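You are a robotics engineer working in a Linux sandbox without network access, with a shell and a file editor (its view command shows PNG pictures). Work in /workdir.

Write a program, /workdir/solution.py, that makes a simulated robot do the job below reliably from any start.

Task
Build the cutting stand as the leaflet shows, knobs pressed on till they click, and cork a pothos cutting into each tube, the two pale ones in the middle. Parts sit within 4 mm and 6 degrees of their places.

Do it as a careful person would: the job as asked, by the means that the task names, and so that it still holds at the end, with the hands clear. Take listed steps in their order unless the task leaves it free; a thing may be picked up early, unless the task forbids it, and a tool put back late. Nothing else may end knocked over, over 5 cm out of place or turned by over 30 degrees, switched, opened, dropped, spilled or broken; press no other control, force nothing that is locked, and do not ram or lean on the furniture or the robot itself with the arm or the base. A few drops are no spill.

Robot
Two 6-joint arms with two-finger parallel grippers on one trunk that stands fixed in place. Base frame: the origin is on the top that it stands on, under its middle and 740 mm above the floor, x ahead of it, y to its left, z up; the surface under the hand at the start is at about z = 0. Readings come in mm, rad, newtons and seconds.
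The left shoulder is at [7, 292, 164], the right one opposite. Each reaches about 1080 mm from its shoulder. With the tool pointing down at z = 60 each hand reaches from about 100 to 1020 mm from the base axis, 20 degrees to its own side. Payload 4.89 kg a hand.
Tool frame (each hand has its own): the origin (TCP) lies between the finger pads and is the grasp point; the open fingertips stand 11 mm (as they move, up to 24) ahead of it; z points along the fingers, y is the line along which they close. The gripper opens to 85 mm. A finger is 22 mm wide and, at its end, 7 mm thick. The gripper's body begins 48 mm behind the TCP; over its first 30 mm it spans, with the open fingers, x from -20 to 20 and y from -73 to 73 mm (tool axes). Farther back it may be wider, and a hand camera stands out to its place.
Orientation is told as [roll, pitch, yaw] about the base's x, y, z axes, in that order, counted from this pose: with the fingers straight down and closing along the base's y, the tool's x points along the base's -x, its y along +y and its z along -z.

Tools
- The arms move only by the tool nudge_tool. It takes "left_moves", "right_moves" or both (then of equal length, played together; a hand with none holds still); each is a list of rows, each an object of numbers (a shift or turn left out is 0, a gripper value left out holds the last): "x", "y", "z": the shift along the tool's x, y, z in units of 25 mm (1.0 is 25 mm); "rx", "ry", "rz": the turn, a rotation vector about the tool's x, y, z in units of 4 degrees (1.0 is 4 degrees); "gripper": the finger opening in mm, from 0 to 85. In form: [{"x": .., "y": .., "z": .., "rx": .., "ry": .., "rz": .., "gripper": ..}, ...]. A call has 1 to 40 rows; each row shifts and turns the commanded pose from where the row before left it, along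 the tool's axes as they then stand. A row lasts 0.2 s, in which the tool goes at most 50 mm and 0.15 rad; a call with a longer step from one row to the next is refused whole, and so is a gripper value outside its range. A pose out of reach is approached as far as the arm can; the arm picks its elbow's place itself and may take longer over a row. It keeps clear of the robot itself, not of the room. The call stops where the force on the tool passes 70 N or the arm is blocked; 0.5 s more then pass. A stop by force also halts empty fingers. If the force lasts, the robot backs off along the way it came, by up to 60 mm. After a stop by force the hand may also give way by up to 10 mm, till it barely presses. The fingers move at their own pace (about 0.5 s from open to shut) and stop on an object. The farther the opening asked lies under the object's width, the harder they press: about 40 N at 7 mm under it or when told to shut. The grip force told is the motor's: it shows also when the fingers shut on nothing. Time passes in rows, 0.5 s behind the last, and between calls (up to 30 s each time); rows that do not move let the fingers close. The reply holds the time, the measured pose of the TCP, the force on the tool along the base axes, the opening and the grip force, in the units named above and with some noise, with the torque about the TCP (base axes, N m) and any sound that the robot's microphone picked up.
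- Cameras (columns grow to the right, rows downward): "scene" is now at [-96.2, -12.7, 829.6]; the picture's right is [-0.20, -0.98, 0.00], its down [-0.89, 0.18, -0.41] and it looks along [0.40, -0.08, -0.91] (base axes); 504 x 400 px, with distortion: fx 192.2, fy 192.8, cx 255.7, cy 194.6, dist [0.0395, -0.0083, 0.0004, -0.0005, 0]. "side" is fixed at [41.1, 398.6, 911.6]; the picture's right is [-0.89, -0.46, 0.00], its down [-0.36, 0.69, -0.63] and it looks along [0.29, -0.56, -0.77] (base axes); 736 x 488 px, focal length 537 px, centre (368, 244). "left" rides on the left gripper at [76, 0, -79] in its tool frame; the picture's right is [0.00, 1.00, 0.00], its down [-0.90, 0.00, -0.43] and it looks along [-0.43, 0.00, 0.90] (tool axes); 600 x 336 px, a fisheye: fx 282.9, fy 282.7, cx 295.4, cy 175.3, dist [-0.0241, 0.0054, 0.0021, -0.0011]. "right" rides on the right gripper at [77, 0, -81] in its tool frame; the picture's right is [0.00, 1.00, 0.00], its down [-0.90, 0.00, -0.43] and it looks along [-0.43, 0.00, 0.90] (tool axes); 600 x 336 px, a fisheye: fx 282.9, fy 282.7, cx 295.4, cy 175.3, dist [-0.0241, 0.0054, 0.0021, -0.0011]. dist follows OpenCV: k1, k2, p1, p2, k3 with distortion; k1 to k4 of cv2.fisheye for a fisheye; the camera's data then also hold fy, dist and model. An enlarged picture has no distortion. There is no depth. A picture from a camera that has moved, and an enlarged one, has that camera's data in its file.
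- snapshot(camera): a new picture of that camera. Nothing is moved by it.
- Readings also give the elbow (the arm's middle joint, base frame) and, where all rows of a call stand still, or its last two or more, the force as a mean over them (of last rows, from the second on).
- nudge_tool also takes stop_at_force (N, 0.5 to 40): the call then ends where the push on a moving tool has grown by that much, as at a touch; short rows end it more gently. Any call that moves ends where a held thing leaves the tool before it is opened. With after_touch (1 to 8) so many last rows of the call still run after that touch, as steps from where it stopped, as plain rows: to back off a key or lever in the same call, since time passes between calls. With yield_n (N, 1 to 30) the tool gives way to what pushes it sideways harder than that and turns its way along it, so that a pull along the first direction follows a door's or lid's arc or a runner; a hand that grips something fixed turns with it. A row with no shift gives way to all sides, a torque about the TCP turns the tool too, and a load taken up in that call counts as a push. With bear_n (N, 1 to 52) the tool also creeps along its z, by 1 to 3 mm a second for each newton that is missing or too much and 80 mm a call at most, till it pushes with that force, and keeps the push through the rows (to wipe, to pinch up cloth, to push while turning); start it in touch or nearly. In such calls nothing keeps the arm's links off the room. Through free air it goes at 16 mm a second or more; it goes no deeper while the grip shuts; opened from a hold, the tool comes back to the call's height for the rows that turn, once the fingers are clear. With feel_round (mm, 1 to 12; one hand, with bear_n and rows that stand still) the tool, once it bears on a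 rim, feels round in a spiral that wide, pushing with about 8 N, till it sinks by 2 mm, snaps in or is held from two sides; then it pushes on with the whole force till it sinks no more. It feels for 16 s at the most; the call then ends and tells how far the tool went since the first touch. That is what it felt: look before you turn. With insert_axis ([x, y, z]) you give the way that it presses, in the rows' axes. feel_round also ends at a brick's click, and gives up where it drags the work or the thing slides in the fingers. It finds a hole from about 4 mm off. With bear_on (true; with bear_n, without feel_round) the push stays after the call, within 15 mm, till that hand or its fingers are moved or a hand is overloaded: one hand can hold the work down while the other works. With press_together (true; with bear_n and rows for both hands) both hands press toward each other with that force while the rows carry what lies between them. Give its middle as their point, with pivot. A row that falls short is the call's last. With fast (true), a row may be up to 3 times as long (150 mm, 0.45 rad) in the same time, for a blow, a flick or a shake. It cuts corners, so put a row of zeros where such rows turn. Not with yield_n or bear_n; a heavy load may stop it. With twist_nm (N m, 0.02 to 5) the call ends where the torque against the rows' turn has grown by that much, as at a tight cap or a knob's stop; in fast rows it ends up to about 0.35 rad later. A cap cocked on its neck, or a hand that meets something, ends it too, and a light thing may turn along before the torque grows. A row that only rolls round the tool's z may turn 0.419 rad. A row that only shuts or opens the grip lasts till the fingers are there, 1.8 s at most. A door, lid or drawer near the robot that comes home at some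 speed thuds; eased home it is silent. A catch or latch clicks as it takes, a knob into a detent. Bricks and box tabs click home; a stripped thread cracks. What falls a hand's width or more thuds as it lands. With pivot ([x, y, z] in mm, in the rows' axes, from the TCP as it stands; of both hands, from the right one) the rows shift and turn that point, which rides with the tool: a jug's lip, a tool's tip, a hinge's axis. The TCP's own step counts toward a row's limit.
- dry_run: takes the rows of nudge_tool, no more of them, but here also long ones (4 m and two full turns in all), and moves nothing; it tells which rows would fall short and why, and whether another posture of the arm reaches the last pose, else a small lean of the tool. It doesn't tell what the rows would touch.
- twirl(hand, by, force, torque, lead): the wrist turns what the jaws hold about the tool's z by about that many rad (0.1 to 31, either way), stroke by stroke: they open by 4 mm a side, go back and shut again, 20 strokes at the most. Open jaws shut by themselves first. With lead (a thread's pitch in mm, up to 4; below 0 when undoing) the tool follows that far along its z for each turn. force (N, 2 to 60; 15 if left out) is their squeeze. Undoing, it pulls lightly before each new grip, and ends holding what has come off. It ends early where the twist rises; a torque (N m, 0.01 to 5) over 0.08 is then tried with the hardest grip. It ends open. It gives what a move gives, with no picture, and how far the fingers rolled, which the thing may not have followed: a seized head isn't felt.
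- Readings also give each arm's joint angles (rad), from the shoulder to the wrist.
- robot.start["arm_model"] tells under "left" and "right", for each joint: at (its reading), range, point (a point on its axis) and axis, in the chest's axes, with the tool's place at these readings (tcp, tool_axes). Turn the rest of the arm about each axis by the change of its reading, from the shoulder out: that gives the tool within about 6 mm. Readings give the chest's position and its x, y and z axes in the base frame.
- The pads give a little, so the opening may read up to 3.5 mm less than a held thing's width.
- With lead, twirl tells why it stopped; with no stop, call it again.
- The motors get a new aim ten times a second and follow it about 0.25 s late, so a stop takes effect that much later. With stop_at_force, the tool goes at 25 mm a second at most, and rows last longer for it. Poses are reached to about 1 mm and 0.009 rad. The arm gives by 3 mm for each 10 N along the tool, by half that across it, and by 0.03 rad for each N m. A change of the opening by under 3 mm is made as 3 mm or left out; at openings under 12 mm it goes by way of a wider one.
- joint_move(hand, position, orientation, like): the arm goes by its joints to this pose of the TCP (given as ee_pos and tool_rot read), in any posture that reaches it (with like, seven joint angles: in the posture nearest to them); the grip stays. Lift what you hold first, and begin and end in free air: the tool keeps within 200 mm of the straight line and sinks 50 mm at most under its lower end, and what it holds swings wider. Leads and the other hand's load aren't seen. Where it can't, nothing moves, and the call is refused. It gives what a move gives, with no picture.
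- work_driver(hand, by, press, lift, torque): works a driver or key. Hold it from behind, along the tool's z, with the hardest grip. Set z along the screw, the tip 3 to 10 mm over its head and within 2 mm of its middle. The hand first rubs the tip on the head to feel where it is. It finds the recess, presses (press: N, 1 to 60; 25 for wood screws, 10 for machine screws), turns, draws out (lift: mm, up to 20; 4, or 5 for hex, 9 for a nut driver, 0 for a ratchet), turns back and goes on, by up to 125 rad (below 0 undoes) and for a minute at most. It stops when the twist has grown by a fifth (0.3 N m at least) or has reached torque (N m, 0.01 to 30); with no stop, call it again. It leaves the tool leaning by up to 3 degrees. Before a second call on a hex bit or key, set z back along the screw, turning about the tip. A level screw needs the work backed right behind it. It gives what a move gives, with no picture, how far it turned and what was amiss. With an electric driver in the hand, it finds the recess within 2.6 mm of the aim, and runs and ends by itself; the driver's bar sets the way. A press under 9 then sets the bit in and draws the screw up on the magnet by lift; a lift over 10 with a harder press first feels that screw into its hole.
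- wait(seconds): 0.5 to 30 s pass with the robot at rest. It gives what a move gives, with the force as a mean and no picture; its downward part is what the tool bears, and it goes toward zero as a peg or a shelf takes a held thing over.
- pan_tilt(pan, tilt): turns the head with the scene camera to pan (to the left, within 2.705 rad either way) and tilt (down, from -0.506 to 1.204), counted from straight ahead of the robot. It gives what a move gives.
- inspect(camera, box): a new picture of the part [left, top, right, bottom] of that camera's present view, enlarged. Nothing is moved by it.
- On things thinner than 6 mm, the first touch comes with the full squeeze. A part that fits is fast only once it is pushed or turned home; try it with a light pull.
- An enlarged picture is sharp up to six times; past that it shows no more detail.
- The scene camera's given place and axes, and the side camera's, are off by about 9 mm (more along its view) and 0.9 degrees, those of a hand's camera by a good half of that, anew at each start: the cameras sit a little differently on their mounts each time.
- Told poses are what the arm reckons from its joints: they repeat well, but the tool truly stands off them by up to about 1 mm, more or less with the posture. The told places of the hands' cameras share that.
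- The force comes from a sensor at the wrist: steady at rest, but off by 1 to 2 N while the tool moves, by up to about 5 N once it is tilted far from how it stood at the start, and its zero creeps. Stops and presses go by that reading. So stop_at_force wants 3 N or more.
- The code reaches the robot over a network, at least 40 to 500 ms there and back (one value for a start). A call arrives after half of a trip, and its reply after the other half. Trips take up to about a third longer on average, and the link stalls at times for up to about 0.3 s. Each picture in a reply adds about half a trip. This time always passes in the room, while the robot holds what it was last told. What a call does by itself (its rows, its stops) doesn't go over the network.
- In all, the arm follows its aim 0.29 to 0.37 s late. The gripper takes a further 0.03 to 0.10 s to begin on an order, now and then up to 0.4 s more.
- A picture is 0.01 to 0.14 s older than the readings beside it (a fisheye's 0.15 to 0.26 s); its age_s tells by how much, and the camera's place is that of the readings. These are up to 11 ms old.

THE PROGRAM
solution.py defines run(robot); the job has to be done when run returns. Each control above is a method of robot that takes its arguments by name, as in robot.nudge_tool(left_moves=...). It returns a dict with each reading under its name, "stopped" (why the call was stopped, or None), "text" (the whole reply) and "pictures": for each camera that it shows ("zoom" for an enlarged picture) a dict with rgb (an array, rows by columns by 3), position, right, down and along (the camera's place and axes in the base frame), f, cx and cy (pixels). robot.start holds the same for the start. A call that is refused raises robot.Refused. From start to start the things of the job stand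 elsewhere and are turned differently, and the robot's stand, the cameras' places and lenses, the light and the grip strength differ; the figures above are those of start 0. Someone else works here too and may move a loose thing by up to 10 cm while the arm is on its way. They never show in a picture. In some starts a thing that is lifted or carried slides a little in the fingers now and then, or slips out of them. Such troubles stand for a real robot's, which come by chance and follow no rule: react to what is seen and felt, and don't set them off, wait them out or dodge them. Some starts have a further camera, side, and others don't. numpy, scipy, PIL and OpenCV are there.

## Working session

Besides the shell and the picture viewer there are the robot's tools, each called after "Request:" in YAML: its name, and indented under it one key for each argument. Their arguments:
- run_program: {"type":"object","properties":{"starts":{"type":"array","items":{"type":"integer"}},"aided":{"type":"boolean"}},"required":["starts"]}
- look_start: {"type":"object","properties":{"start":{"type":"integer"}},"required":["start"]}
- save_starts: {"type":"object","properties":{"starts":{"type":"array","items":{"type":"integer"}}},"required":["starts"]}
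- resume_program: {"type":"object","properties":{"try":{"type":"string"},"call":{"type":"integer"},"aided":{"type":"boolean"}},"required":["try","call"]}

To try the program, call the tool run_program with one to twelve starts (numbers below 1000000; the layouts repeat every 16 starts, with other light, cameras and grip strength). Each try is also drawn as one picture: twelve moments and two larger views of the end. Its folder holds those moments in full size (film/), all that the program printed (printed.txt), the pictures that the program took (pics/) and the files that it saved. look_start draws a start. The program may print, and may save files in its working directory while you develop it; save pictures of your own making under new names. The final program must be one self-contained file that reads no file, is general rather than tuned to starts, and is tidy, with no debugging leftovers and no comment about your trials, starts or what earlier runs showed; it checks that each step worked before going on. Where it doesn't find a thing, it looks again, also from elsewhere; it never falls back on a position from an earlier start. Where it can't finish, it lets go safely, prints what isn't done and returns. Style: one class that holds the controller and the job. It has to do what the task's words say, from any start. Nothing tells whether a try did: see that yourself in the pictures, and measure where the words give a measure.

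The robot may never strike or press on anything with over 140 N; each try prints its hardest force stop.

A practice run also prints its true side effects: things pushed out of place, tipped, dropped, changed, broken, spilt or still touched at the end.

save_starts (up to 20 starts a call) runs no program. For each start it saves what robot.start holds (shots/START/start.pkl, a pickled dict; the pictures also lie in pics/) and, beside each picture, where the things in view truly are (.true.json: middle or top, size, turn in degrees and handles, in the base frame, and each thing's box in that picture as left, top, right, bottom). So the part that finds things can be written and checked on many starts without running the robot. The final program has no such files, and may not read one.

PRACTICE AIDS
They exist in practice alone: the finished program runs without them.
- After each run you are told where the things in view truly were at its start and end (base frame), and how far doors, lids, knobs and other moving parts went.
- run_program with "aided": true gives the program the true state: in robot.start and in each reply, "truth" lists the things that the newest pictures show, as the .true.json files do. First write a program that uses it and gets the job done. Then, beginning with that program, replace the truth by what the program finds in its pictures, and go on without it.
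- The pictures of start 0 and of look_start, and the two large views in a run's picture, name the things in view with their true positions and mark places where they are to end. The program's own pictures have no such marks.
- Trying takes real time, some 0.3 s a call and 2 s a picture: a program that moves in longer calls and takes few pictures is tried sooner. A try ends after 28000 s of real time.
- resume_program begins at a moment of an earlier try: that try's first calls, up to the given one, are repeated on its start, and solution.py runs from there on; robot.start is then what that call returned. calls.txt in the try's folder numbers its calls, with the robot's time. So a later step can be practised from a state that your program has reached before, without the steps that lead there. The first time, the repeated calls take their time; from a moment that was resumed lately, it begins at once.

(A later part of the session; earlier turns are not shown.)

```bash
cd /workdir/dev; cat p1_geom.py p2_vision.py
```

```text
"""Builds the cutting stand of the leaflet and corks a pothos cutting into each tube.

Lengths are in mm, angles in rad unless a name says degrees. A pose is a 4 x 4 matrix in the base frame.
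"""
import itertools
from types import SimpleNamespace

import cv2
import numpy as np
from scipy import ndimage
from scipy.spatial.transform import Rotation

X, Y, Z = np.eye(3)
HANDS = ("left", "right")
FINGERS_DOWN = np.diag([-1.0, 1.0, -1.0])


# ---------------------------------------------------------------- poses

def unit(v):
    return v / (np.linalg.norm(v, axis=-1, keepdims=True) + 1e-12)


def turn(axis, degrees):
    return Rotation.from_rotvec(unit(np.asarray(axis, float)) * np.radians(degrees)).as_matrix()


def pose(place=(0, 0, 0), axes=None):
    T = np.eye(4)
    T[:3, 3] = place
    if axes is not None:
        T[:3, :3] = axes
    return T


def flat_pose(x, y, z, degrees):
    return pose((x, y, z), turn(Z, degrees))


def yaw_of(T):
    return np.degrees(np.arctan2(T[1, 0], T[0, 0]))


def carry(T, points):
    """Points given in the frame T, told in T's parent frame."""
    return np.asarray(points, float) @ T[:3, :3].T + T[:3, 3]


def shifted(T, by):
    T = T.copy()
    T[..., :3, 3] += by
    return T


def axes_along(z, x_hint=X):
    """Right-handed axes with the given z, and x as near the hint as can be."""
    z = unit(np.asarray(z, float))
    y = np.cross(z, x_hint)
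    y = unit(y if np.linalg.norm(y) > 1e-3 else np.cross(z, np.roll(x_hint, 1) + 0.1))
    return np.column_stack([np.cross(y, z), y, z])


def angle_between(a, b):
    return np.degrees(np.arccos(np.clip(np.sum(unit(a) * unit(b), axis=-1), -1, 1)))


def apart(A, B):
    """Distance (mm) and turn (degrees) between two poses."""
    return (np.linalg.norm(A[:3, 3] - B[:3, 3]),
            np.degrees(Rotation.from_matrix(A[:3, :3].T @ B[:3, :3]).magnitude()))


def between(A, B, shares):
    """Poses at these shares of the straight way from A to B."""
    shares = np.asarray(shares, float)[:, None]
    spin = Rotation.from_matrix(A[:3, :3].T @ B[:3, :3]).as_rotvec()
    T = np.tile(np.eye(4), (len(shares), 1, 1))
    T[:, :3, :3] = A[:3, :3] @ Rotation.from_rotvec(shares * spin).as_matrix()
    T[:, :3, 3] = A[:3, 3] + shares * (B[:3, 3] - A[:3, 3])
    return T


# ---------------------------------------------------------------- the arm and what it may hit

def other(hand):
    return HANDS[hand == "left"]


def make_arm(hand, start):
    model = start["arm_model"][hand]
    point, axis = np.array(model["point"]), np.array(model["axis"])
    across = axis[1]
    upper = point[3] - point[0] - across * ((point[3] - point[0]) @ across)
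    wrist = abs((point[6] - point[5]) @ axis[5])
    return SimpleNamespace(
        sign=1 if hand == "right" else -1, base=point[0] + start["chest position"],
        limits=np.array(model["range"])[[0, 1, 3, 4, 5, 6]], upper=np.linalg.norm(upper),
        fore=np.linalg.norm(point[4] - point[3]), side=abs((point[5] - point[0]) @ across), wrist=wrist,
        tool=abs((model["tcp"] - point[5]) @ axis[6]))


def joints_for(arm, T):
    """Joint angles for tool poses (n, 4, 4), elbow up, and which of them are well within the arm's range."""
    x, z = T[:, :3, 0], T[:, :3, 2]
    wrist = T[:, :3, 3] - arm.tool * z - arm.base
    out2 = wrist[:, 0] ** 2 + wrist[:, 1] ** 2 - arm.side ** 2
    out = np.sqrt(np.maximum(out2, 1))
    swing = np.arctan2(wrist[:, 1], wrist[:, 0]) - np.arctan2(arm.sign * arm.side, out)
    swing = (swing + np.pi) % (2 * np.pi) - np.pi
    ahead = np.column_stack([np.cos(swing), np.sin(swing), 0 * swing])
    across = np.cross(Z, ahead)
    bend = np.arccos(np.clip(arm.sign * np.sum(across * z, 1), -1, 1))
    pitch = np.arctan2(-np.sum(z * ahead, 1), -z[:, 2])
    link = ahead * np.cos(pitch)[:, None] - Z * np.sin(pitch)[:, None]
    r, h = out - arm.wrist * np.cos(pitch), wrist[:, 2] + arm.wrist * np.sin(pitch)
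    cosine = (r * r + h * h - arm.upper ** 2 - arm.fore ** 2) / (2 * arm.upper * arm.fore)
    elbow = np.arccos(np.clip(cosine, -1, 1))
    lift = np.arctan2(r, h) - np.arctan2(arm.fore * np.sin(elbow), arm.upper + arm.fore * np.cos(elbow))
    low = arm.limits[3, 0] - 0.15
    nod = (lift + elbow - pitch - low) % (2 * np.pi) + low
    roll = arm.sign * np.arctan2(-np.sum(x * np.cross(z, link), 1), -np.sum(x * link, 1))
    Q = np.column_stack([arm.sign * swing, lift, elbow, nod, bend, roll])
    inside = np.all((Q > arm.limits[:, 0] + 0.08) & (Q < arm.limits[:, 1] - 0.08), axis=1)
    return Q, inside & (out2 > 70 ** 2) & (elbow > 0.3) & (np.sin(bend) > 0.35)


def arm_at(arm, Q):
    """Tool poses and the places of the arm's joints for joint angles (n, 6)."""
    swing, lift, elbow, nod, bend, roll = (Q[:, [k]] for k in range(6))
    ahead = np.hstack([np.cos(swing), arm.sign * np.sin(swing), 0 * swing])
    side = arm.sign * np.cross(Z, ahead)
    knee = arm.base + arm.upper * (ahead * np.sin(lift) + Z * np.cos(lift))
    fore = knee + arm.fore * (ahead * np.sin(lift + elbow) + Z * np.cos(lift + elbow))
    pitch = lift + elbow - nod
    link = ahead * np.cos(pitch) - Z * np.sin(pitch)
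    z = side * np.cos(bend) - (ahead * np.sin(pitch) + Z * np.cos(pitch)) * np.sin(bend)
    x = -link * np.cos(roll) - arm.sign * np.cross(z, link) * np.sin(roll)
    wrist = fore + arm.side * side + arm.wrist * link
    T = np.tile(np.eye(4), (len(Q), 1, 1))
    T[:, :3] = np.stack([x, np.cross(z, x), z, wrist + arm.tool * z], axis=2)
    return T, SimpleNamespace(side=side, knee=knee, fore=fore, link=link, wrist=wrist, z=z)


def arm_rods(arm, joints):
    """The arm up to the gripper as (from, to, radius, number of balls)."""
    j, base = joints, arm.base + 0 * joints.side
    return [(base + 70 * j.side, base + 150 * j.side, 62, 3),
            (base + 138 * j.side, j.knee + 138 * j.side, 50, 9),
            (j.knee + 150 * j.side, j.knee + 10 * j.side, 62, 4),
            (j.knee + 7 * j.side, j.fore + 7 * j.side, 43, 10),
            (j.fore - 15 * j.side, j.fore + arm.side * j.side, 44, 5),
            (j.wrist - (arm.wrist + 18) * j.link, j.wrist, 43, 4),
            (j.wrist - 18 * j.z, j.wrist + 75 * j.z, 42, 4)]


def arm_balls(rods):
    """The rods of arm_rods as the centres (n, m, 3) and radii of balls."""
    balls = [(a + k * (b - a), radius) for a, b, radius, count in rods for k in np.linspace(0, 1, count)]
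    return np.stack([centre for centre, _ in balls], 1), np.array([radius for _, radius in balls], float)


def fingertip(opening):
    """How far the fingertips stand ahead of the TCP at this opening."""
    return 24.3 - 57.15 + np.sqrt(57.15 ** 2 - (opening / 2 - 6.2) ** 2)


def pad_balls(opening):
    """The finger ends as balls (x, y, z, radius) in the tool frame."""
    tip, half, balls = fingertip(opening), opening / 2, []
    for s in (-1, 1):
        balls += [(x, s * (half + y), tip - 1.2, 1.2) for x in (-9.8, 9.8) for y in (1.2, 5.8)]
        balls += [(x, s * (half + 3.5), tip - 3.5, 3.5) for x in (-7.5, -2.5, 2.5, 7.5)]
        balls += [(x, s * (half + 7), tip - z, 7) for x in (-4.5, 4.5) for z in (12, 21, 30)]
    return np.array(balls)


def hand_balls(opening):
    """The gripper behind the finger ends, with its camera, as balls in the tool frame."""
    tip, half = fingertip(opening), opening / 2
    balls = [(0, 0, -118, 40), (0, 0, -145, 40), (-44, 0, -94, 20), (-44, 0, -114, 20), (80, 0, -100, 23),
             (52, 0, -117, 13), (0, 0, -67, 22)]
    for s in (-1, 1):
        knuckle = np.array([0, s * (half + 24), tip - 49])
        outer = np.array([0, s * (59 + 0.11 * opening), -72 - 0.18 * opening])
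        balls += [(*(knuckle + k * (outer - knuckle)), 9) for k in (0, 0.33, 0.67, 1)]
        balls += [(x, s * (half + 8), tip - 42, 9) for x in (-7, 7)]
        balls += [(x, s * (half / 2 + 11), tip / 2 - 55, 9) for x in (-11, 11)]
        balls += [(0, s * 20, -70, 23), (0, s * 26, -90, 23)]
    return np.array(balls, float) + (0, 0, 0, 1.5)


def placed_balls(T, balls):
    return balls[:, :3] @ T[:, :3, :3].transpose(0, 2, 1) + T[:, None, :3, 3]


def block(T, half, rounding=0.0):
    """An obstacle: a box about the pose T, grown by a radius."""
    return T, np.asarray(half, float), rounding


def rod(a, b, radius):
    a, b = np.asarray(a, float), np.asarray(b, float)
    return block(pose((a + b) / 2, axes_along(b - a + 1e-6)), (0, 0, np.linalg.norm(b - a) / 2), radius)


def gap(centres, radii, blocks):
    """The least distance between each set of balls (n, m, 3) and the blocks."""
    least = np.full(len(centres), 1e3)
    if not centres.size:
        return least
    middle = centres.mean(1)
    spread = (np.linalg.norm(centres - middle[:, None], axis=2) + radii).max(1)
    for T, half, rounding in blocks:
        rough = np.linalg.norm(np.maximum(np.abs((middle - T[:3, 3]) @ T[:3, :3]) - half, 0), axis=1)
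        near = np.flatnonzero(rough - spread - rounding < 60)
        if len(near):
            q = np.abs((centres[near] - T[:3, 3]) @ T[:3, :3]) - half
            d = np.linalg.norm(np.maximum(q, 0), axis=2) + np.minimum(q.max(2), 0) - rounding - radii
            least[near] = np.minimum(least[near], d.min(1))
    return least


def hits(origin, rays, blocks):
    """How many ray lengths from the origin each ray first meets a block."""
    nearest = np.full(rays.shape[:-1], 5000, np.float32)
    for T, half, rounding in blocks:
        start, way = (origin - T[:3, 3]) @ T[:3, :3], rays @ T[:3, :3] + 1e-9
        a, b = (-half - 0.85 * rounding - start) / way, (half + 0.85 * rounding - start) / way
        enter, leave = np.minimum(a, b).max(-1), np.maximum(a, b).min(-1)
        np.minimum(nearest, np.where((enter < leave) & (enter > 0), enter, 5000), out=nearest, casting="unsafe")
    return nearest


def rod_gap(centres, radii, a, b, radius):
    """The least distance between each set of balls and its own rod from a to b."""
    along = (b - a)[:, None]
    share = np.clip(np.sum((centres - a[:, None]) * along, 2) / np.sum(along * along, 2), 0, 1)
    return (np.linalg.norm(centres - a[:, None] - share[..., None] * along, axis=2) - radii - radius).min(1)


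def trunk_blocks(arms):
    """The head's mast and the feet of the arms."""
    blocks = [rod((0, 0, 0), (0, 0, 30), 50), block(pose((-18, 0, 78)), (92, 28, 22), 4),
              rod((0, 0, 90), (-155, 0, 760), 26), rod((-130, 0, 830), (-130, 0, 880), 80)]
    for arm in arms:
        blocks += [rod(arm.base * (1, 1, 0), arm.base + 10 * Z, 62), rod(arm.base * (1, 1, 0) - 30 * Z, arm.base * (1, 1, 0), 78)]
    return blocks


def wall_blocks(back, right):
    return [block(pose((back + 497, 0, 0)), (500, 3000, 3000)), block(pose((0, right - 497, 0)), (3000, 500, 3000))]


# ---------------------------------------------------------------- pictures

ZOOM = [130, 0, 460, 330]

# Colours after white balance: the range of the hue in degrees, and that of the saturation.
TINTS = {"walnut": (52, 115, 0.11, 0.8), "beech": (41, 57, 0.33, 0.78), "pine": (31, 52, 0.2, 0.66),
         "cork": (33, 56, 0.25, 0.75), "brass": (8, 31, 0.45, 2), "green": (-50, 3, 0.2, 3),
         "skirting": (30, 62, 0.76, 3)}


def told_camera(picture):
    axes = np.column_stack([picture["right"], picture["down"], picture["along"]])
    return pose(picture["position"], Rotation.from_matrix(axes).as_matrix())


def colour_cast(rgb):
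    """The colour of the grey top, which fills most of a picture from above."""
    logs = np.log(cv2.blur(rgb.astype(np.float32), (5, 5))[::4, ::4].reshape(-1, 3) + 1)
    logs = logs[logs[:, 1] > np.median(logs[:, 1]) - 0.5]
    logs -= logs[:, [1]]
    middle = np.median(logs, 0)
    for width in (0.1, 0.05, 0.04):
        off = np.linalg.norm(logs - middle, axis=1)
        middle = logs[off <= max(width, off.min())].mean(0)
    return np.exp(middle)


def make_view(picture, eye, hidden=()):
    """A picture with its camera; hidden lists sets of balls (x, y, z, radius) whose outlines are masked out."""
    if eye.cast is None:
        eye.cast = colour_cast(picture["rgb"])
    rgb = cv2.GaussianBlur((picture["rgb"] / eye.cast).astype(np.float32), (0, 0), 0.8)
    view = SimpleNamespace(rgb=rgb, told=told_camera(picture), eye=eye, f=picture["f"], maps={},
                           centre=np.array([picture["cx"], picture["cy"]]) - 0.5, seen=np.ones(rgb.shape[:2], np.uint8))
    veil(view, [])
    for balls in hidden:
        uv, depth = project(view, balls[:, :3])
        for middle, z, radius in zip(uv, depth, balls[:, 3]):
            if z > 1.5 * radius and np.abs(middle).max() < 5000:
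                cv2.circle(view.seen, tuple(middle.astype(int)), int(radius * view.f / z) + 1, 0, -1)
    return view


def camera(view):
    return view.told @ view.eye.fix


def project(view, points):
    C = camera(view)
    local = (np.asarray(points, float) - C[:3, 3]) @ C[:3, :3]
    depth = local[..., 2]
    return local[..., :2] * (view.f / np.maximum(depth, 1))[..., None] + view.centre, depth


def sample(image, uv):
    """The image's values at these pixels; zero outside."""
    flat = uv.reshape(-1, 2).astype(np.float32)
    count = len(flat)
    flat = np.pad(np.clip(flat, -9, 9999), ((0, 1024 - count % 1024), (0, 0))).reshape(-1, 1024, 2)
    values = cv2.remap(image, flat, None, cv2.INTER_LINEAR)
    return values.reshape(-1, *image.shape[2:])[:count].reshape(uv.shape[:-1] + image.shape[2:])


def veil(view, blocks):
    """Notes how far the view reaches at each pixel before one of these blocks hides what lies behind."""
    rows, columns = np.mgrid[:view.seen.shape[0]:3, :view.seen.shape[1]:3]
    C = camera(view)
    rays = np.dstack([(np.dstack([columns, rows]) - view.centre) / view.f, 1 + 0 * rows]) @ C[:3, :3].T
    view.depth = cv2.erode(hits(C[:3, 3], rays, blocks), np.ones((2, 2), np.uint8))


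def sighted(view, points):
    """The pixels of these points, and which of them the view shows."""
    uv, depth = project(view, points)
    return uv, (sample(view.seen, uv) > 0) & (depth > 20) & (depth < sample(view.depth, uv / 3) + 4)


def ramp(value, low, high):
    return np.clip((value - low) / (high - low), 0, 1)


def tint(view, name):
    """How well each pixel has this colour, from 0 to 1."""
    if "hue" not in view.maps:
        r, g, b = np.moveaxis(cv2.GaussianBlur(view.rgb, (0, 0), 0.6), 2, 0)
        light = (r + g + b) / 3
        view.maps["hue"] = np.degrees(np.arctan2(r - g, g - b))
        view.maps["saturation"] = np.hypot(r - g, g - b) / (light + 3)
        grey = np.median(light[(view.maps["saturation"] < 0.08) & (view.seen > 0)].tolist() + [100])
        view.maps["paper"] = (ramp(light / grey, 0.95, 1.5) * ramp(-view.maps["saturation"], -0.2, -0.1)).astype(np.float32)
    if name == "stem" and name not in view.maps:
        view.maps[name] = cv2.dilate(tint(view, "green"), np.ones((3, 3), np.uint8))
    if name not in view.maps:
        low, high, least, most = TINTS[name]
        hue, saturation = view.maps["hue"], view.maps["saturation"]
        view.maps[name] = (ramp(hue, low - 3, low + 3) * ramp(-hue, -high - 3, -high + 3)
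                           * ramp(saturation / least, 0.7, 1.3) * ramp(-saturation / most, -1.1, -0.9)).astype(np.float32)
    return view.maps[name]


def tint_at(views, name, points):
    """The mean of a colour's map at these points over the views that see them, and the number of those views."""
    total = count = 0
    for view in views:
        uv, seen = sighted(view, points)
        total, count = total + seen * sample(tint(view, name), uv), count + seen.astype(np.float32)
    return total / np.maximum(count, 1), count


# ---------------------------------------------------------------- shapes and their edges

def brick(x, y, z):
    """The corners of a box, from its ranges along the three axes."""
    return np.array(list(itertools.product(x, y, z)), float)


def lathe(*profile, sides=32):
    """The corners of a convex turned body about z, from (z, radius) pairs."""
    a = np.arange(sides) * 2 * np.pi / sides
    return np.vstack([np.column_stack([r * np.cos(a), r * np.sin(a), z + 0 * a]) for z, r in profile])


def oblong(x, y, length, width, z, hole=False):
    """Points round a level rectangle, each with the direction that leads off the material."""
    marks = []
    for s in (-1, 1):
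        marks += [(x + k, y + s * width / 2, z, 0, s, 0) for k in np.linspace(2 - length / 2, length / 2 - 2, int(length / 4) + 4)]
        marks += [(x + s * length / 2, y + k, z, s, 0, 0) for k in np.linspace(2 - width / 2, width / 2 - 2, int(width / 4) + 4)]
    return np.array(marks, float) * (1, 1, 1, *[-1 if hole else 1] * 3)


def bore(x, y, diameter, z):
    """Points round a level round hole, each with the direction that leads off the material."""
    a = np.arange(24) * np.pi / 12
    out = np.column_stack([np.cos(a), np.sin(a), 0 * a])
    return np.hstack([(x, y, z) + out * diameter / 2, -out])


def outline(shape, T, view, spacing=4.0):
    """Points of the shape's outline as this view sees it, and the picture's direction out of the shape at each."""
    hulls, found = [], []
    for solid in shape.solids:
        corners = carry(T, solid)
        uv, depth = project(view, corners)
        if depth.min() < 20:
            return np.zeros((0, 3)), np.zeros((0, 2))
        order = cv2.convexHull(uv.astype(np.float32), returnPoints=False)[:, 0]
        sides = np.roll(uv[order], -1, 0) - uv[order]
        hulls.append((corners[order], uv[order], np.linalg.norm(sides, axis=1), unit(sides[:, ::-1] * (1, -1))))
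    for k, (corners, uv, lengths, normals) in enumerate(hulls):
        ends = np.r_[0, np.cumsum(lengths)]
        marks = np.arange(spacing / 2, ends[-1], spacing)
        side = np.searchsorted(ends, marks) - 1
        share = ((marks - ends[side]) / lengths[side])[:, None]
        points = corners[side] + share * (np.roll(corners, -1, 0) - corners)[side]
        at, keep = project(view, points)[0] + 2 * normals[side], np.ones(len(marks), bool)
        for _, uv2, _, normals2 in hulls[:k] + hulls[k + 1:]:
            keep &= np.einsum("ijk,jk->ij", at[:, None] - uv2, normals2).max(1) > 0.5
        found.append((points[keep], normals[side][keep]))
    return np.vstack([p for p, _ in found]), np.vstack([n for _, n in found])


def face_edges(shape, T, view):
    """Points of the edges of the shape's top face, and the picture's direction off the face at each."""
    points = carry(T, shape.edges[:, :3])
    along = np.cross(shape.edges[:, 3:], Z) @ T[:3, :3].T
    uv = project(view, points)[0]
    normals = unit(project(view, points + along)[0] - uv)[:, ::-1] * (1, -1)
    out = project(view, points + shape.edges[:, 3:] @ T[:3, :3].T)[0] - uv
    return points, normals * np.sign(np.sum(normals * out, 1))[:, None]


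def edge_marks(shape, T, view, reach):
    """Searches the picture across each of the shape's edges, this many mm either way.

    Gives the points, their directions in the picture, where the edge was found and how distinct it is.
    """
    points, normals = face_edges(shape, T, view) if hasattr(shape, "edges") else outline(shape, T, view)
    uv, depth = project(view, points)
    span = int(np.clip(reach * view.f / max(np.median(depth), 20), 2, 40)) if len(points) else 2
    steps = np.arange(-span - 4, span + 5)
    lines = uv[:, None] + steps[:, None] * normals[:, None]
    keep = sample(view.seen, lines[:, ::2]).all(1) & sighted(view, points)[1]
    points, normals, uv, lines = points[keep], normals[keep], uv[keep], lines[keep]
    colours, own = sample(view.rgb, lines), sample(tint(view, shape.tint), lines)
    if hasattr(shape, "edges"):
        change = colours[:, 5:-3] - colours[:, 3:-5]
        grey = change.mean(2, keepdims=True)
        slope = np.sqrt(grey[..., 0] ** 2 + 6 * np.sum((change - grey) ** 2, 2))
        light = colours.mean(2) + 12
        inner = ramp(light[:, :-8] / np.median(light[:, :3], axis=1, keepdims=True), 0.55, 0.85)
        merit = ramp(slope / light[:, :-8], 0.03, 0.3) * inner * (own[:, :-8] + own[:, 1:-7]) / 2
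    else:
        chroma = colours - colours.mean(2, keepdims=True)
        chroma /= colours.mean(2, keepdims=True) + 12
        slope = np.linalg.norm(chroma[:, 5:-3] - chroma[:, 3:-5], axis=2)
        step = (own[:, :-8] + own[:, 1:-7] + own[:, 2:-6] - own[:, 6:-2] - own[:, 7:-1] - own[:, 8:]) / 3
        merit = np.maximum(step, 0)
    merit = merit * (0.75 + 0.25 * slope / (slope.max(1, keepdims=True, initial=0) + 1e-6))
    best = np.argmax(merit * np.exp(-0.3 * (steps[4:-4] / span) ** 2), axis=1)
    rows = np.arange(len(best))
    near = np.clip(best[:, None] + np.arange(-2, 3), 0, 2 * span)
    weights = slope[rows[:, None], near] ** 3 + 1e-12
    offset = np.sum(weights * near, 1) / weights.sum(1) - span
    return SimpleNamespace(view=view, local=carry(np.linalg.inv(T), points), normals=normals,
                           found=uv + offset[:, None] * normals, weight=ramp(merit[rows, best], 0.15, 0.6))


def stem_marks(T, view, reach):
    """Searches the picture across a cutting's stem for its green middle line; gives what edge_marks gives."""
    local = np.outer(np.linspace(-19, -82, 22), Z)
    (uv, seen), depth = sighted(view, carry(T, local)), project(view, carry(T, local[10]))[1]
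    normal, scale = unit(uv[-1] - uv[0])[::-1] * (1, -1), view.f / max(depth, 20)
    span, side = int(np.clip((reach + 2) * scale, 3, 60)), int(np.clip(5 * scale, 4, 30))
    steps = np.arange(-span - side, span + side + 1)
    lines = uv[:, None] + steps[:, None] * normal
    keep = seen & sample(view.seen, lines[:, side:-side:2]).all(1) & (np.linalg.norm(uv[-1] - uv[0]) > 15 * scale)
    green = ndimage.gaussian_filter1d(sample(tint(view, "green"), lines[keep]), max(scale, 0.7), axis=1)
    ridge = green[:, side:-side] - np.maximum(green[:, :-2 * side], green[:, 2 * side:])
    best = np.argmax(ridge * np.exp(-0.3 * (steps[side:-side] / span) ** 2), axis=1)
    rows, near = np.arange(len(best))[:, None], best[:, None] + np.arange(2 * side + 1)
    weights = green[rows, near] ** 2 + 1e-9
    offset = np.sum(weights * steps[near], 1) / weights.sum(1)
    return SimpleNamespace(view=view, local=local[keep], normals=np.tile(normal, (len(best), 1)),
                           found=uv[keep] + offset[:, None] * normal, weight=ramp(ridge[rows[:, 0], best], 0.1, 0.4))


def mark_errors(marks, T):
    """Each mark's error in pixels, and its change with a twist of the shape and with one of the camera."""
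    C, points = camera(marks.view), carry(T, marks.local)
    local = (points - C[:3, 3]) @ C[:3, :3]
    error = np.sum((marks.found - project(marks.view, points)[0]) * marks.normals, 1)
    slant = np.sum(marks.normals * local[:, :2], 1) / local[:, 2]
    change = np.column_stack([marks.normals, -slant]) * (marks.view.f / local[:, [2]])
    world = change @ C[:3, :3].T
    return (error, np.hstack([world, np.cross(points - T[:3, 3], world)]), -np.hstack([change, np.cross(local, change)]))


def twisted(T, twist):
    return pose(T[:3, 3] + twist[:3], Rotation.from_rotvec(twist[3:]).as_matrix() @ T[:3, :3])


def trust(error, weight):
    """Weights that leave out stray edges."""
    width = max(1.0, 1.8 * np.median(np.abs(error[weight > 0.3]))) if np.any(weight > 0.3) else 1.0
    return weight / (1 + (error / width) ** 2) ** 2


ON_TOP = np.eye(6)[:, [0, 1, 5]]
FREE = np.eye(6)


def fit(shape, T, views, freedom, reaches=(8, 4, 2), extra=None):
    """Moves the pose, along the twists in the columns of freedom, till the shape's edges lie on the pictures'.

    Gives the pose and the share of the edges in sight that agree with it.
    """
    damping = freedom.T @ np.diag([0.05] * 3 + [30] * 3) @ freedom
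    for reach in reaches:
        marks = [edge_marks(shape, T, view, reach) for view in views]
        marks += extra(T, reach) if extra else []
        weight = np.concatenate([m.weight for m in marks])
        if np.sum(weight) < 6:
            return T, 0.0
        for _ in range(4):
            error, change, _ = map(np.concatenate, zip(*(mark_errors(m, T) for m in marks)))
            change = change @ freedom
            weighted = change.T * trust(error, weight)
            T = twisted(T, freedom @ np.linalg.solve(weighted @ change + damping, weighted @ error))
    pixel = np.concatenate([project(m.view, carry(T, m.local))[1] / m.view.f for m in marks])
    return T, float(np.mean((weight > 0.3) & (np.abs(error) < 1.2 + 0.5 / pixel)))


def calibrate(eye, views, things, reaches=(10, 6, 4, 2.5, 2)):
    """Finds how the camera truly sits on its mount, from flat (shape, pose) things seen in several of its views.

    Gives the things' poses.
    """
    poses, size = [T for _, T in things], 6 + 3 * len(things)
    belief = np.diag([1 / 4 ** 2] * 2 + [1 / 9 ** 2] + [1 / 0.008 ** 2] * 3 + [1e-3] * (size - 6)) * 10
    for reach in reaches:
        marks = [(k, edge_marks(shape, poses[k], view, reach)) for k, (shape, _) in enumerate(things) for view in views]
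        weight = np.concatenate([m.weight for _, m in marks])
        for _ in range(4):
            errors, changes = [], []
            for k, m in marks:
                error, of_thing, of_camera = mark_errors(m, poses[k])
                change = np.zeros((len(error), size))
                change[:, :6], change[:, 6 + 3 * k:9 + 3 * k] = of_camera, of_thing @ ON_TOP
                errors.append(error)
                changes.append(change)
            error, change = np.concatenate(errors), np.vstack(changes)
            weighted = change.T * trust(error, weight)
            now = np.r_[eye.fix[:3, 3], Rotation.from_matrix(eye.fix[:3, :3]).as_rotvec(), np.zeros(size - 6)]
            step = np.linalg.solve(weighted @ change + belief, weighted @ error - belief @ now)
            eye.fix = eye.fix @ twisted(np.eye(4), step[:6])
            poses = [twisted(T, ON_TOP @ step[6 + 3 * k:9 + 3 * k]) for k, T in enumerate(poses)]
    return poses
```

```bash
cd /workdir/dev; cat p3_parts.py p4_find.py
```

```text
# ---------------------------------------------------------------- the parts

def stencil(solids, z, bores=()):
    """Points (x, y, z, weight) that count for the solids' plan, and against a band round it and the bores in it."""
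    low = np.vstack(solids).min(0)[:2] - 12
    size = np.ceil(np.vstack(solids).max(0)[:2] + 12 - low).astype(int)
    plan = np.zeros(size[::-1], np.uint8)
    for solid in solids:
        cv2.fillConvexPoly(plan, cv2.convexHull(np.round(solid[:, :2] - low).astype(np.int32)), 1)
    for x, diameter in bores:
        cv2.circle(plan, tuple(np.round((x, 0) - low).astype(int)), int(diameter / 2), 0, -1)
    inside = np.exp(-ndimage.distance_transform_edt(plan) / 15) * plan
    outside = (ndimage.distance_transform_edt(1 - plan) < 10) * (1 - plan)
    weight = (inside / inside.sum() - outside / outside.sum())
    rows, columns = np.nonzero(weight)
    return np.column_stack([columns + low[0], rows + low[1], z + 0 * rows, weight[rows, columns]])


def board(colour, length, width, heights, bores, slots=()):
    """A level board with holes in a row. Its x runs along it; z = 0 is the top that it stands on."""
    solids, top = [brick((-length / 2, length / 2), (-width / 2, width / 2), heights)], heights[1]
    edges = [oblong(0, 0, length, width, top)] + [bore(x, 0, diameter, top) for x, diameter in bores]
    edges += [oblong(x, 0, 12.4, 26.4, top, hole=True) for x in slots]
    return SimpleNamespace(tint=colour, solids=solids, edges=np.vstack(edges),
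                           rests=[SimpleNamespace(pose=np.eye(4), period=180, probe=stencil(solids, top, bores))])


def loose(colour, solids, rests):
    """A small part, with the ways it can lie: (turn, height of its origin, degrees after which it looks the same)."""
    ways = []
    for axes, height, period in rests:
        T = pose(height * Z, axes)
        lying = [carry(T, solid) for solid in solids]
        ways.append(SimpleNamespace(pose=T, period=period, probe=stencil(lying, 0.7 * np.vstack(lying)[:, 2].max())))
    return SimpleNamespace(tint=colour, solids=solids, rests=ways)


def boxes(shape, T):
    """The shape's solids as obstacles."""
    blocks = []
    for solid in shape.solids:
        half = np.ptp(solid, axis=0) / 2
        rounding = 0.7 * half.min() * (len(solid) > 8)
        blocks.append(block(T @ pose(solid.min(0) + half), half - rounding, rounding))
    return blocks


SOCKETS = (-99.0, -33.0, 33.0, 99.0)
POSTS = (-155.0, 155.0)
RACK_HOLES = (-84.0, -28.0, 28.0, 84.0)
HOLDER_HOLES = (-108.0, -36.0, 36.0, 108.0)

PLINTH = board("walnut", 360, 90, (0, 28), [(x, 26.3) for x in SOCKETS], POSTS)
RAIL = board("walnut", 350, 46, (0, 15), [(x, 26.8) for x in SOCKETS] + [(x, 11.1) for x in POSTS])
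RACK = loose("pine", [brick((-115, 115), (-35, 35), (0, 42))], [(np.eye(3), 0, 180)])
HOLDER = loose("pine", [brick((-150, 150), (-25, 25), (92, 102)), brick((-150, 150), (-35, 35), (0, 8)),
                        brick((-150, -138), (-25, 25), (8, 92)), brick((138, 150), (-25, 25), (8, 92))],
               [(np.eye(3), 0, 180)])

# An upright's origin is the middle of the shoulder round its tenon; z runs to the pin.
UPRIGHT = loose("beech", [brick((-9, 9), (-18, 18), (0, 85)), brick((-5.8, 5.8), (-12.8, 12.8), (-16, 0)),
                          lathe((85, 5), (107, 5), (111, 3.5))],
                [(turn(Y, 90), 9, 360), (turn(X, 90), 18, 360)])
# A knob's origin is the mouth of its bore.
KNOB = loose("brass", [lathe((0, 12), (19, 12), (23, 9.75))], [(np.eye(3), 0, 1), (turn(Y, 90), 12, 180)])
TUBE = SimpleNamespace(solids=[lathe((0, 12.5), (145, 12.5))])
# A cutting's origin is the underside of its cork's head; z runs to the leaves.
CORK = SimpleNamespace(tint="cork", solids=[lathe((0, 13.5), (15.5, 13.5)), lathe((0, 9.2), (-7.5, 9.2), (-13.5, 7.5))])

# The leaflet stands like a tent. Its origin is the middle of the front sheet's foot; x runs level to the back.
LEAFLET_SLOPE = np.array([np.sin(np.radians(35)), 0, np.cos(np.radians(35))])
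LEAFLET = SimpleNamespace(tint="paper", rests=[SimpleNamespace(pose=np.eye(4), period=360, probe=np.array(
    [(x, y, 0, np.sign(x) / 280) for x in (-8, -4, 4, 8) for y in range(-207, 210, 6)]
    + [(*(z / LEAFLET_SLOPE[2] * LEAFLET_SLOPE + x * X + s * (210 - y) * Y), np.sign(y) / 60)
       for z in (20, 50, 80) for x in range(-6, 7, 3) for s in (-1, 1) for y in (-8, 5)]))])


def leaflet_blocks(T):
    front = pose(161.5 * LEAFLET_SLOPE, axes_along(LEAFLET_SLOPE))
    return [block(T @ front, (1, 210, 161.5), 1), block(T @ pose((189, 0, 132)), (5, 210, 132), 1)]


def grasp_set(width, rolls, tilt, point, past, cost, far_camera=0.0, spares=(11, 4.5)):
    """Ways to take a part across this width, each from all the rolls about the part's z.

    The tool leans by tilt from the part's -z and its fingertips end so far past the point. Having the camera on
    the part's upper side costs far_camera, and opening the fingers by little costs something too.
    """
    toward, ways = turn(Y, -tilt) @ -Z, []
    for side, spare in itertools.product((1, -1), spares):
        G = pose(point + (past - fingertip(width)) * toward, np.column_stack([np.cross(side * Y, toward), side * Y, toward]))
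        ways.append(SimpleNamespace(poses=np.stack([flat_pose(0, 0, 0, roll) @ G for roll in rolls]), width=width,
                                    opening=width + 2 * spare, cost=cost + far_camera * (side < 0) + 0.3 * (spare < 8)))
    return ways


def round_grasps(width, top):
    """Ways to take the last 18 mm of a round part."""
    options = ((0, 13, 0), (20, 9.5, 0.2), (40, 7.5, 0.5), (60, 7, 0.8), (75, 8, 0.9), (90, 9.5, 1))
    return [way for tilt, past, cost in options for way in grasp_set(width, ALL_ROUND, tilt, (top - 5) * Z, past, cost, 0.2)]


def filling(solids):
    """Balls that fill the solids."""
    balls = []
    for solid in solids:
        low, high = solid.min(0), solid.max(0)
        radius = (high - low).min() / 2
        rows = [np.linspace(a + radius, b - radius, int(np.ceil((b - a) / radius / 2 - 0.01))) for a, b in zip(low, high)]
        balls += [(*centre, radius) for centre in itertools.product(*rows)]
    return np.array(balls)


def cutting_blocks(T):
    rods = ((6, 9.5, 13.5), (-6, -4, 9.2), (-86, -13, 2.5), (16, 40, 5), (58, 72, 23))
    return [rod(carry(T, a * Z), carry(T, b * Z), radius) for a, b, radius in rods]


def kind(shape, grasps, squeeze, entry, push, balls=None):
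    """A part to be handled: how far under its width the fingers close, how deep it goes in, and under what force."""
    return SimpleNamespace(shape=shape, grasps=grasps, squeeze=squeeze, entry=entry, push=push,
                           balls=filling(shape.solids) if balls is None else np.array(balls, float))


ALL_ROUND = range(0, 360, 15)
KINDS = {
    "upright": kind(UPRIGHT, [
        way for tilt, cost in ((50, 0.2), (60, 0), (72, 0), (90, 0.1)) for height, extra in ((52, 0), (66, 0.1))
        for width, rolls, half in ((36, (0, 180), 9), (18, (90, 270), 14))
        for way in grasp_set(width, rolls, tilt, height * Z, half - 2.5 - 11 * np.cos(np.radians(tilt)), cost + extra, 0.6)],
        squeeze=8, entry=16, push=15),
    "rail": kind(RAIL, [
        way for tilt in (0, 15, 30) for x in (0, -16, 16, -66, 66)
        for way in grasp_set(46, (0, 180), tilt, (x, 0, 2.5 + 11 * np.sin(np.radians(tilt))), 0, tilt / 60 + abs(x) / 80)],
        squeeze=8, entry=26, push=15),
    "knob": kind(KNOB, round_grasps(24, 23), squeeze=8, entry=11, push=50),
    "tube": kind(TUBE, round_grasps(25, 145), squeeze=5, entry=118, push=6),
    "cutting": kind(CORK, [
        way for tilt, cost in ((52, 0.4), (62, 0.1), (72, 0), (80, 0.1), (90, 0.2), (110, 0.6), (135, 0.9))
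        for height, extra in ((8, 0), (14, 0.3)) for past, shallow in ((10.5, 0), (7.5, 0.1), (4.5, 0.5))
        for way in grasp_set(27, ALL_ROUND, tilt, height * Z, past, cost + extra + shallow, 0.5)],
        squeeze=6, entry=88, push=30,
        balls=[(0, 0, 7.5, 13.5), (0, 0, -6, 9), (0, 0, 26, 6), (0, 0, 48, 16), (0, 0, 68, 23)]
        + [(0, 0, z, 2.5) for z in range(-86, -15, 7)]),
}


# ---------------------------------------------------------------- finding things

TABLE = ((-110, 760), (-640, 520))
CELL = 3.0


def ground(area, z=0.0):
    """The points of a level grid over the area, as rows along x by columns along y."""
    x, y = np.meshgrid(np.arange(*area[0], CELL), np.arange(*area[1], CELL), indexing="ij")
    return np.stack([x, y, z + 0 * x], axis=2)


def around(place, radius):
    return (place[0] - radius, place[0] + radius), (place[1] - radius, place[1] + radius)


def matches(shape, views, area=TABLE, turns=None, height=0.0, count=1, rests=None):
    """The poses in which the shape best explains its colour in the views, as (score, pose), best first."""
    found = []
    for rest in rests or shape.rests:
        probe = rest.probe
        extent = np.linalg.norm(probe[:, :2], axis=1).max()
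        margin = int(extent / CELL) + 1
        wider = [(low - margin * CELL, high + margin * CELL) for low, high in area]
        maps = {z: tint_at(views, shape.tint, ground(wider, z + height))[0].astype(np.float32) for z in set(probe[:, 2])}
        step = min(np.degrees(5 / extent), 10)
        best, best_turn = -np.ones(next(iter(maps.values())).shape), 0
        for degrees in np.arange(*(turns or (0, rest.period)), step):
            cells = np.round(probe[:, :2] @ turn(Z, degrees)[:2, :2].T / CELL).astype(int) + margin
            score = 0
            for z, colour in maps.items():
                level = probe[:, 2] == z
                kernel = np.bincount(cells[level] @ (2 * margin + 1, 1), probe[level, 3], (2 * margin + 1) ** 2)
                score = score + cv2.filter2D(colour, -1, kernel.reshape(2 * margin + 1, -1), borderType=cv2.BORDER_CONSTANT)
            best, best_turn = np.maximum(best, score), np.where(score > best, degrees, best_turn)
        best, best_turn = best[margin:-margin, margin:-margin], best_turn[margin:-margin, margin:-margin]
        peaks = np.argwhere(best == ndimage.maximum_filter(best, 9))
        for i, j in sorted(peaks, key=lambda at: -best[tuple(at)])[:4 * count]:
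            T = flat_pose(area[0][0] + CELL * i, area[1][0] + CELL * j, height, best_turn[i, j]) @ rest.pose
            found.append((float(best[i, j]), T))
    return distinct(shape, found)[:count]


def middle_of(shape, T):
    return carry(T, shape.solids[0].mean(0)) if hasattr(shape, "solids") else T[:3, 3]


def locate(shape, views, count=1, **search):
    """The best fitting poses of the shape, as (share of its edges that agree, pose), best first."""
    fits = []
    for score, T in matches(shape, views, count=count + 3, **search):
        if score > 0.12:
            T, share = fit(shape, T, views, ON_TOP, (14, 8, 4, 2.5))
            fits.append((share, T))
    return distinct(shape, fits)[:count]


def distinct(shape, found):
    kept = []
    for score, T in sorted(found, key=lambda match: -match[0]):
        if all(np.linalg.norm(middle_of(shape, T) - middle_of(shape, better)) > 22 for _, better in kept):
            kept.append((score, T))
    return kept


def directions(count):
    """Unit vectors spread evenly over the sphere."""
    z = 1 - (2 * np.arange(count) + 1) / count
    a = np.arange(count) * np.pi * (3 - np.sqrt(5))
    return np.column_stack([np.sqrt(1 - z * z) * np.cos(a), np.sqrt(1 - z * z) * np.sin(a), z])


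def cutting_matches(views, area, top=125):
    """Poses where a cork has a thin green stem on one side and leaves on the other, as (score, pose), best first."""
    wider = [(low - 90, high + 90) for low, high in area]
    levels, corner = np.arange(0, top + 90, CELL), np.array([wider[0][0], wider[1][0], 0])

    def volume(name):
        layers = [tint_at(views, name, ground(wider, z)) for z in levels]
        return np.stack([value ** 2 * count / (count + 0.5) * (count > 1) for value, count in layers], 2).astype(np.float32)

    def read(values, points):
        cells = np.clip(np.round((points - corner) / CELL).astype(int), 0, np.array(values.shape) - 1)
        return values[cells[..., 0], cells[..., 1], cells[..., 2]]

    green, cork = volume("stem"), ndimage.uniform_filter(volume("cork"), 5)
    leafy, thick = ndimage.maximum_filter(ndimage.uniform_filter(green, 3), 7), ndimage.uniform_filter(green, 5)
    thin = ndimage.maximum_filter(np.minimum(green, 2 * (green - thick)), 2)
    likely = (cork > 0.3) & (ndimage.maximum_filter(green, 21) > 0.3)
    likely[1::2] = likely[:, 1::2] = likely[:, :, 1::2] = likely[:, :, :2] = likely[:, :, levels > top] = False
    ways, found = directions(1500), []
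    for middle in corner + CELL * np.argwhere(likely):
        way = ways[middle[2] - 90 * ways[:, 2] > -6]
        stem = read(thin, middle - way[:, None] * np.arange(24, 86, 6)[:, None]).mean(1)
        leaves = read(leafy, middle + way[:, None] * np.arange(30, 76, 15)[:, None]).mean(1)
        score = np.maximum(stem, 0) * (0.3 + leaves) * read(cork, middle[None])
        found.append((float(score.max()), pose(middle - 3 * way[score.argmax()], axes_along(way[score.argmax()]))))
    return distinct(CORK, [match for match in found if match[0] > 0.02])


def leafiness(T, views):
    """How surely there is green where the cutting's leaves should be."""
    rings = np.stack([lathe((z, 0), (z, 7), (z, 14), (z, 21), sides=12) for z in (48, 62)])
    value, count = tint_at(views, "green", carry(T, rings))
    return float(np.mean((value * (count > 0)).max(1))) if count.any() else 0.5


def cutting_freedom(T):
    return np.column_stack([FREE[:, :3], np.vstack([np.zeros((3, 2)), T[:3, :2]])])


def fit_cutting(T, views, reaches=(8, 5, 3, 2), freedom=None):
    """The pose that lays the cork's outline and the stem on the views, and how well all agrees, from 0 to 1."""
    for reach in reaches:
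        T, _ = fit(CORK, T, views, cutting_freedom(T) if freedom is None else freedom, [reach],
                   lambda T, reach: [stem_marks(T, view, reach) for view in views])
    stem = [stem_marks(T, view, 1) for view in views]
    error, weight = np.concatenate([mark_errors(m, T)[0] for m in stem]), np.concatenate([m.weight for m in stem])
    along = (np.sum(weight * (np.abs(error) < 6)) + 1) / (len(weight) + 3)
    inside = tint_at(views, "cork", carry(T, lathe((-6, 5), (4, 9), (12, 9), sides=6)))[0].mean()
    edges = fit(CORK, T, views, FREE[:, :0], [2])[1]
    return T, float(np.sqrt(along * inside * (0.4 + 0.6 * edges) * min(1, 0.1 + 1.2 * leafiness(T, views))))


def same_cutting(A, B):
    """Whether two poses lean on the same cork or the same stem."""
    off = A[:3, 3] - B[:3, 3] + 6 * (A[:3, 2] - B[:3, 2])
    stem = carry(np.linalg.inv(B) @ A, np.outer((-30, -55, -80), Z))
    astray = np.linalg.norm(stem - np.outer(np.clip(stem[:, 2], -95, 60), Z), axis=1)
    return np.linalg.norm(off * (1, 1, 0.6)) < (19 if angle_between(A[:3, 2], B[:3, 2]) > 35 else 24) or np.median(astray) < 9


def find_cuttings(views, area, guesses=(), known=()):
    """The cuttings in the area, apart from those at the known poses, as (how well it agrees, pose), best first."""
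    kept = [(1, T) for T in known]
    fits = [fit_cutting(T, views)[::-1] for T in [*guesses, *(T for _, T in cutting_matches(views, area)[:32])]]
    for score, T in sorted(fits, key=lambda match: -match[0]):
        if score > 0.4 and not any(same_cutting(T, better) for _, better in kept):
            kept.append((score, T))
    return kept[len(known):]


def shade_of(T, views):
    """Whether the cutting is dark or pale, by the hue of its stem and its leaves."""
    local = np.vstack([np.outer(np.arange(-80, -20, 0.5), Z), lathe((45, 4), (55, 10), (55, 20), (70, 10), sides=12)])
    hues = [[-18.0]]
    for view in views:
        uv, seen = sighted(view, carry(T, local))
        green = seen & (sample(tint(view, "green"), uv) > 0.8)
        hues.append(sample(view.maps["hue"], uv)[green])
    return "dark" if np.mean(np.concatenate(hues) < -16) > 0.5 else "pale"


def find_walls(views):
    """The blocks of the walls behind and to the right of the top, from their brown skirting."""
    brown, count = tint_at(views, "skirting", ground(((100, 900), (-850, -300))))

    def first(seen, brown, start, sign, otherwise):
        share = np.sum(brown * seen, 1) / np.maximum(np.sum(seen, 1), 12)
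        return start + sign * CELL * np.argmax(share > 0.4) if np.any(share > 0.4) else otherwise

    back = first(count[160:, 110:] > 0, brown[160:, 110:], 580, 1, 680)
    right = first(count[:150, ::-1].T[60:] > 0, brown[:150, ::-1].T[60:], -481, -1, -550)
    return wall_blocks(back, right)
```

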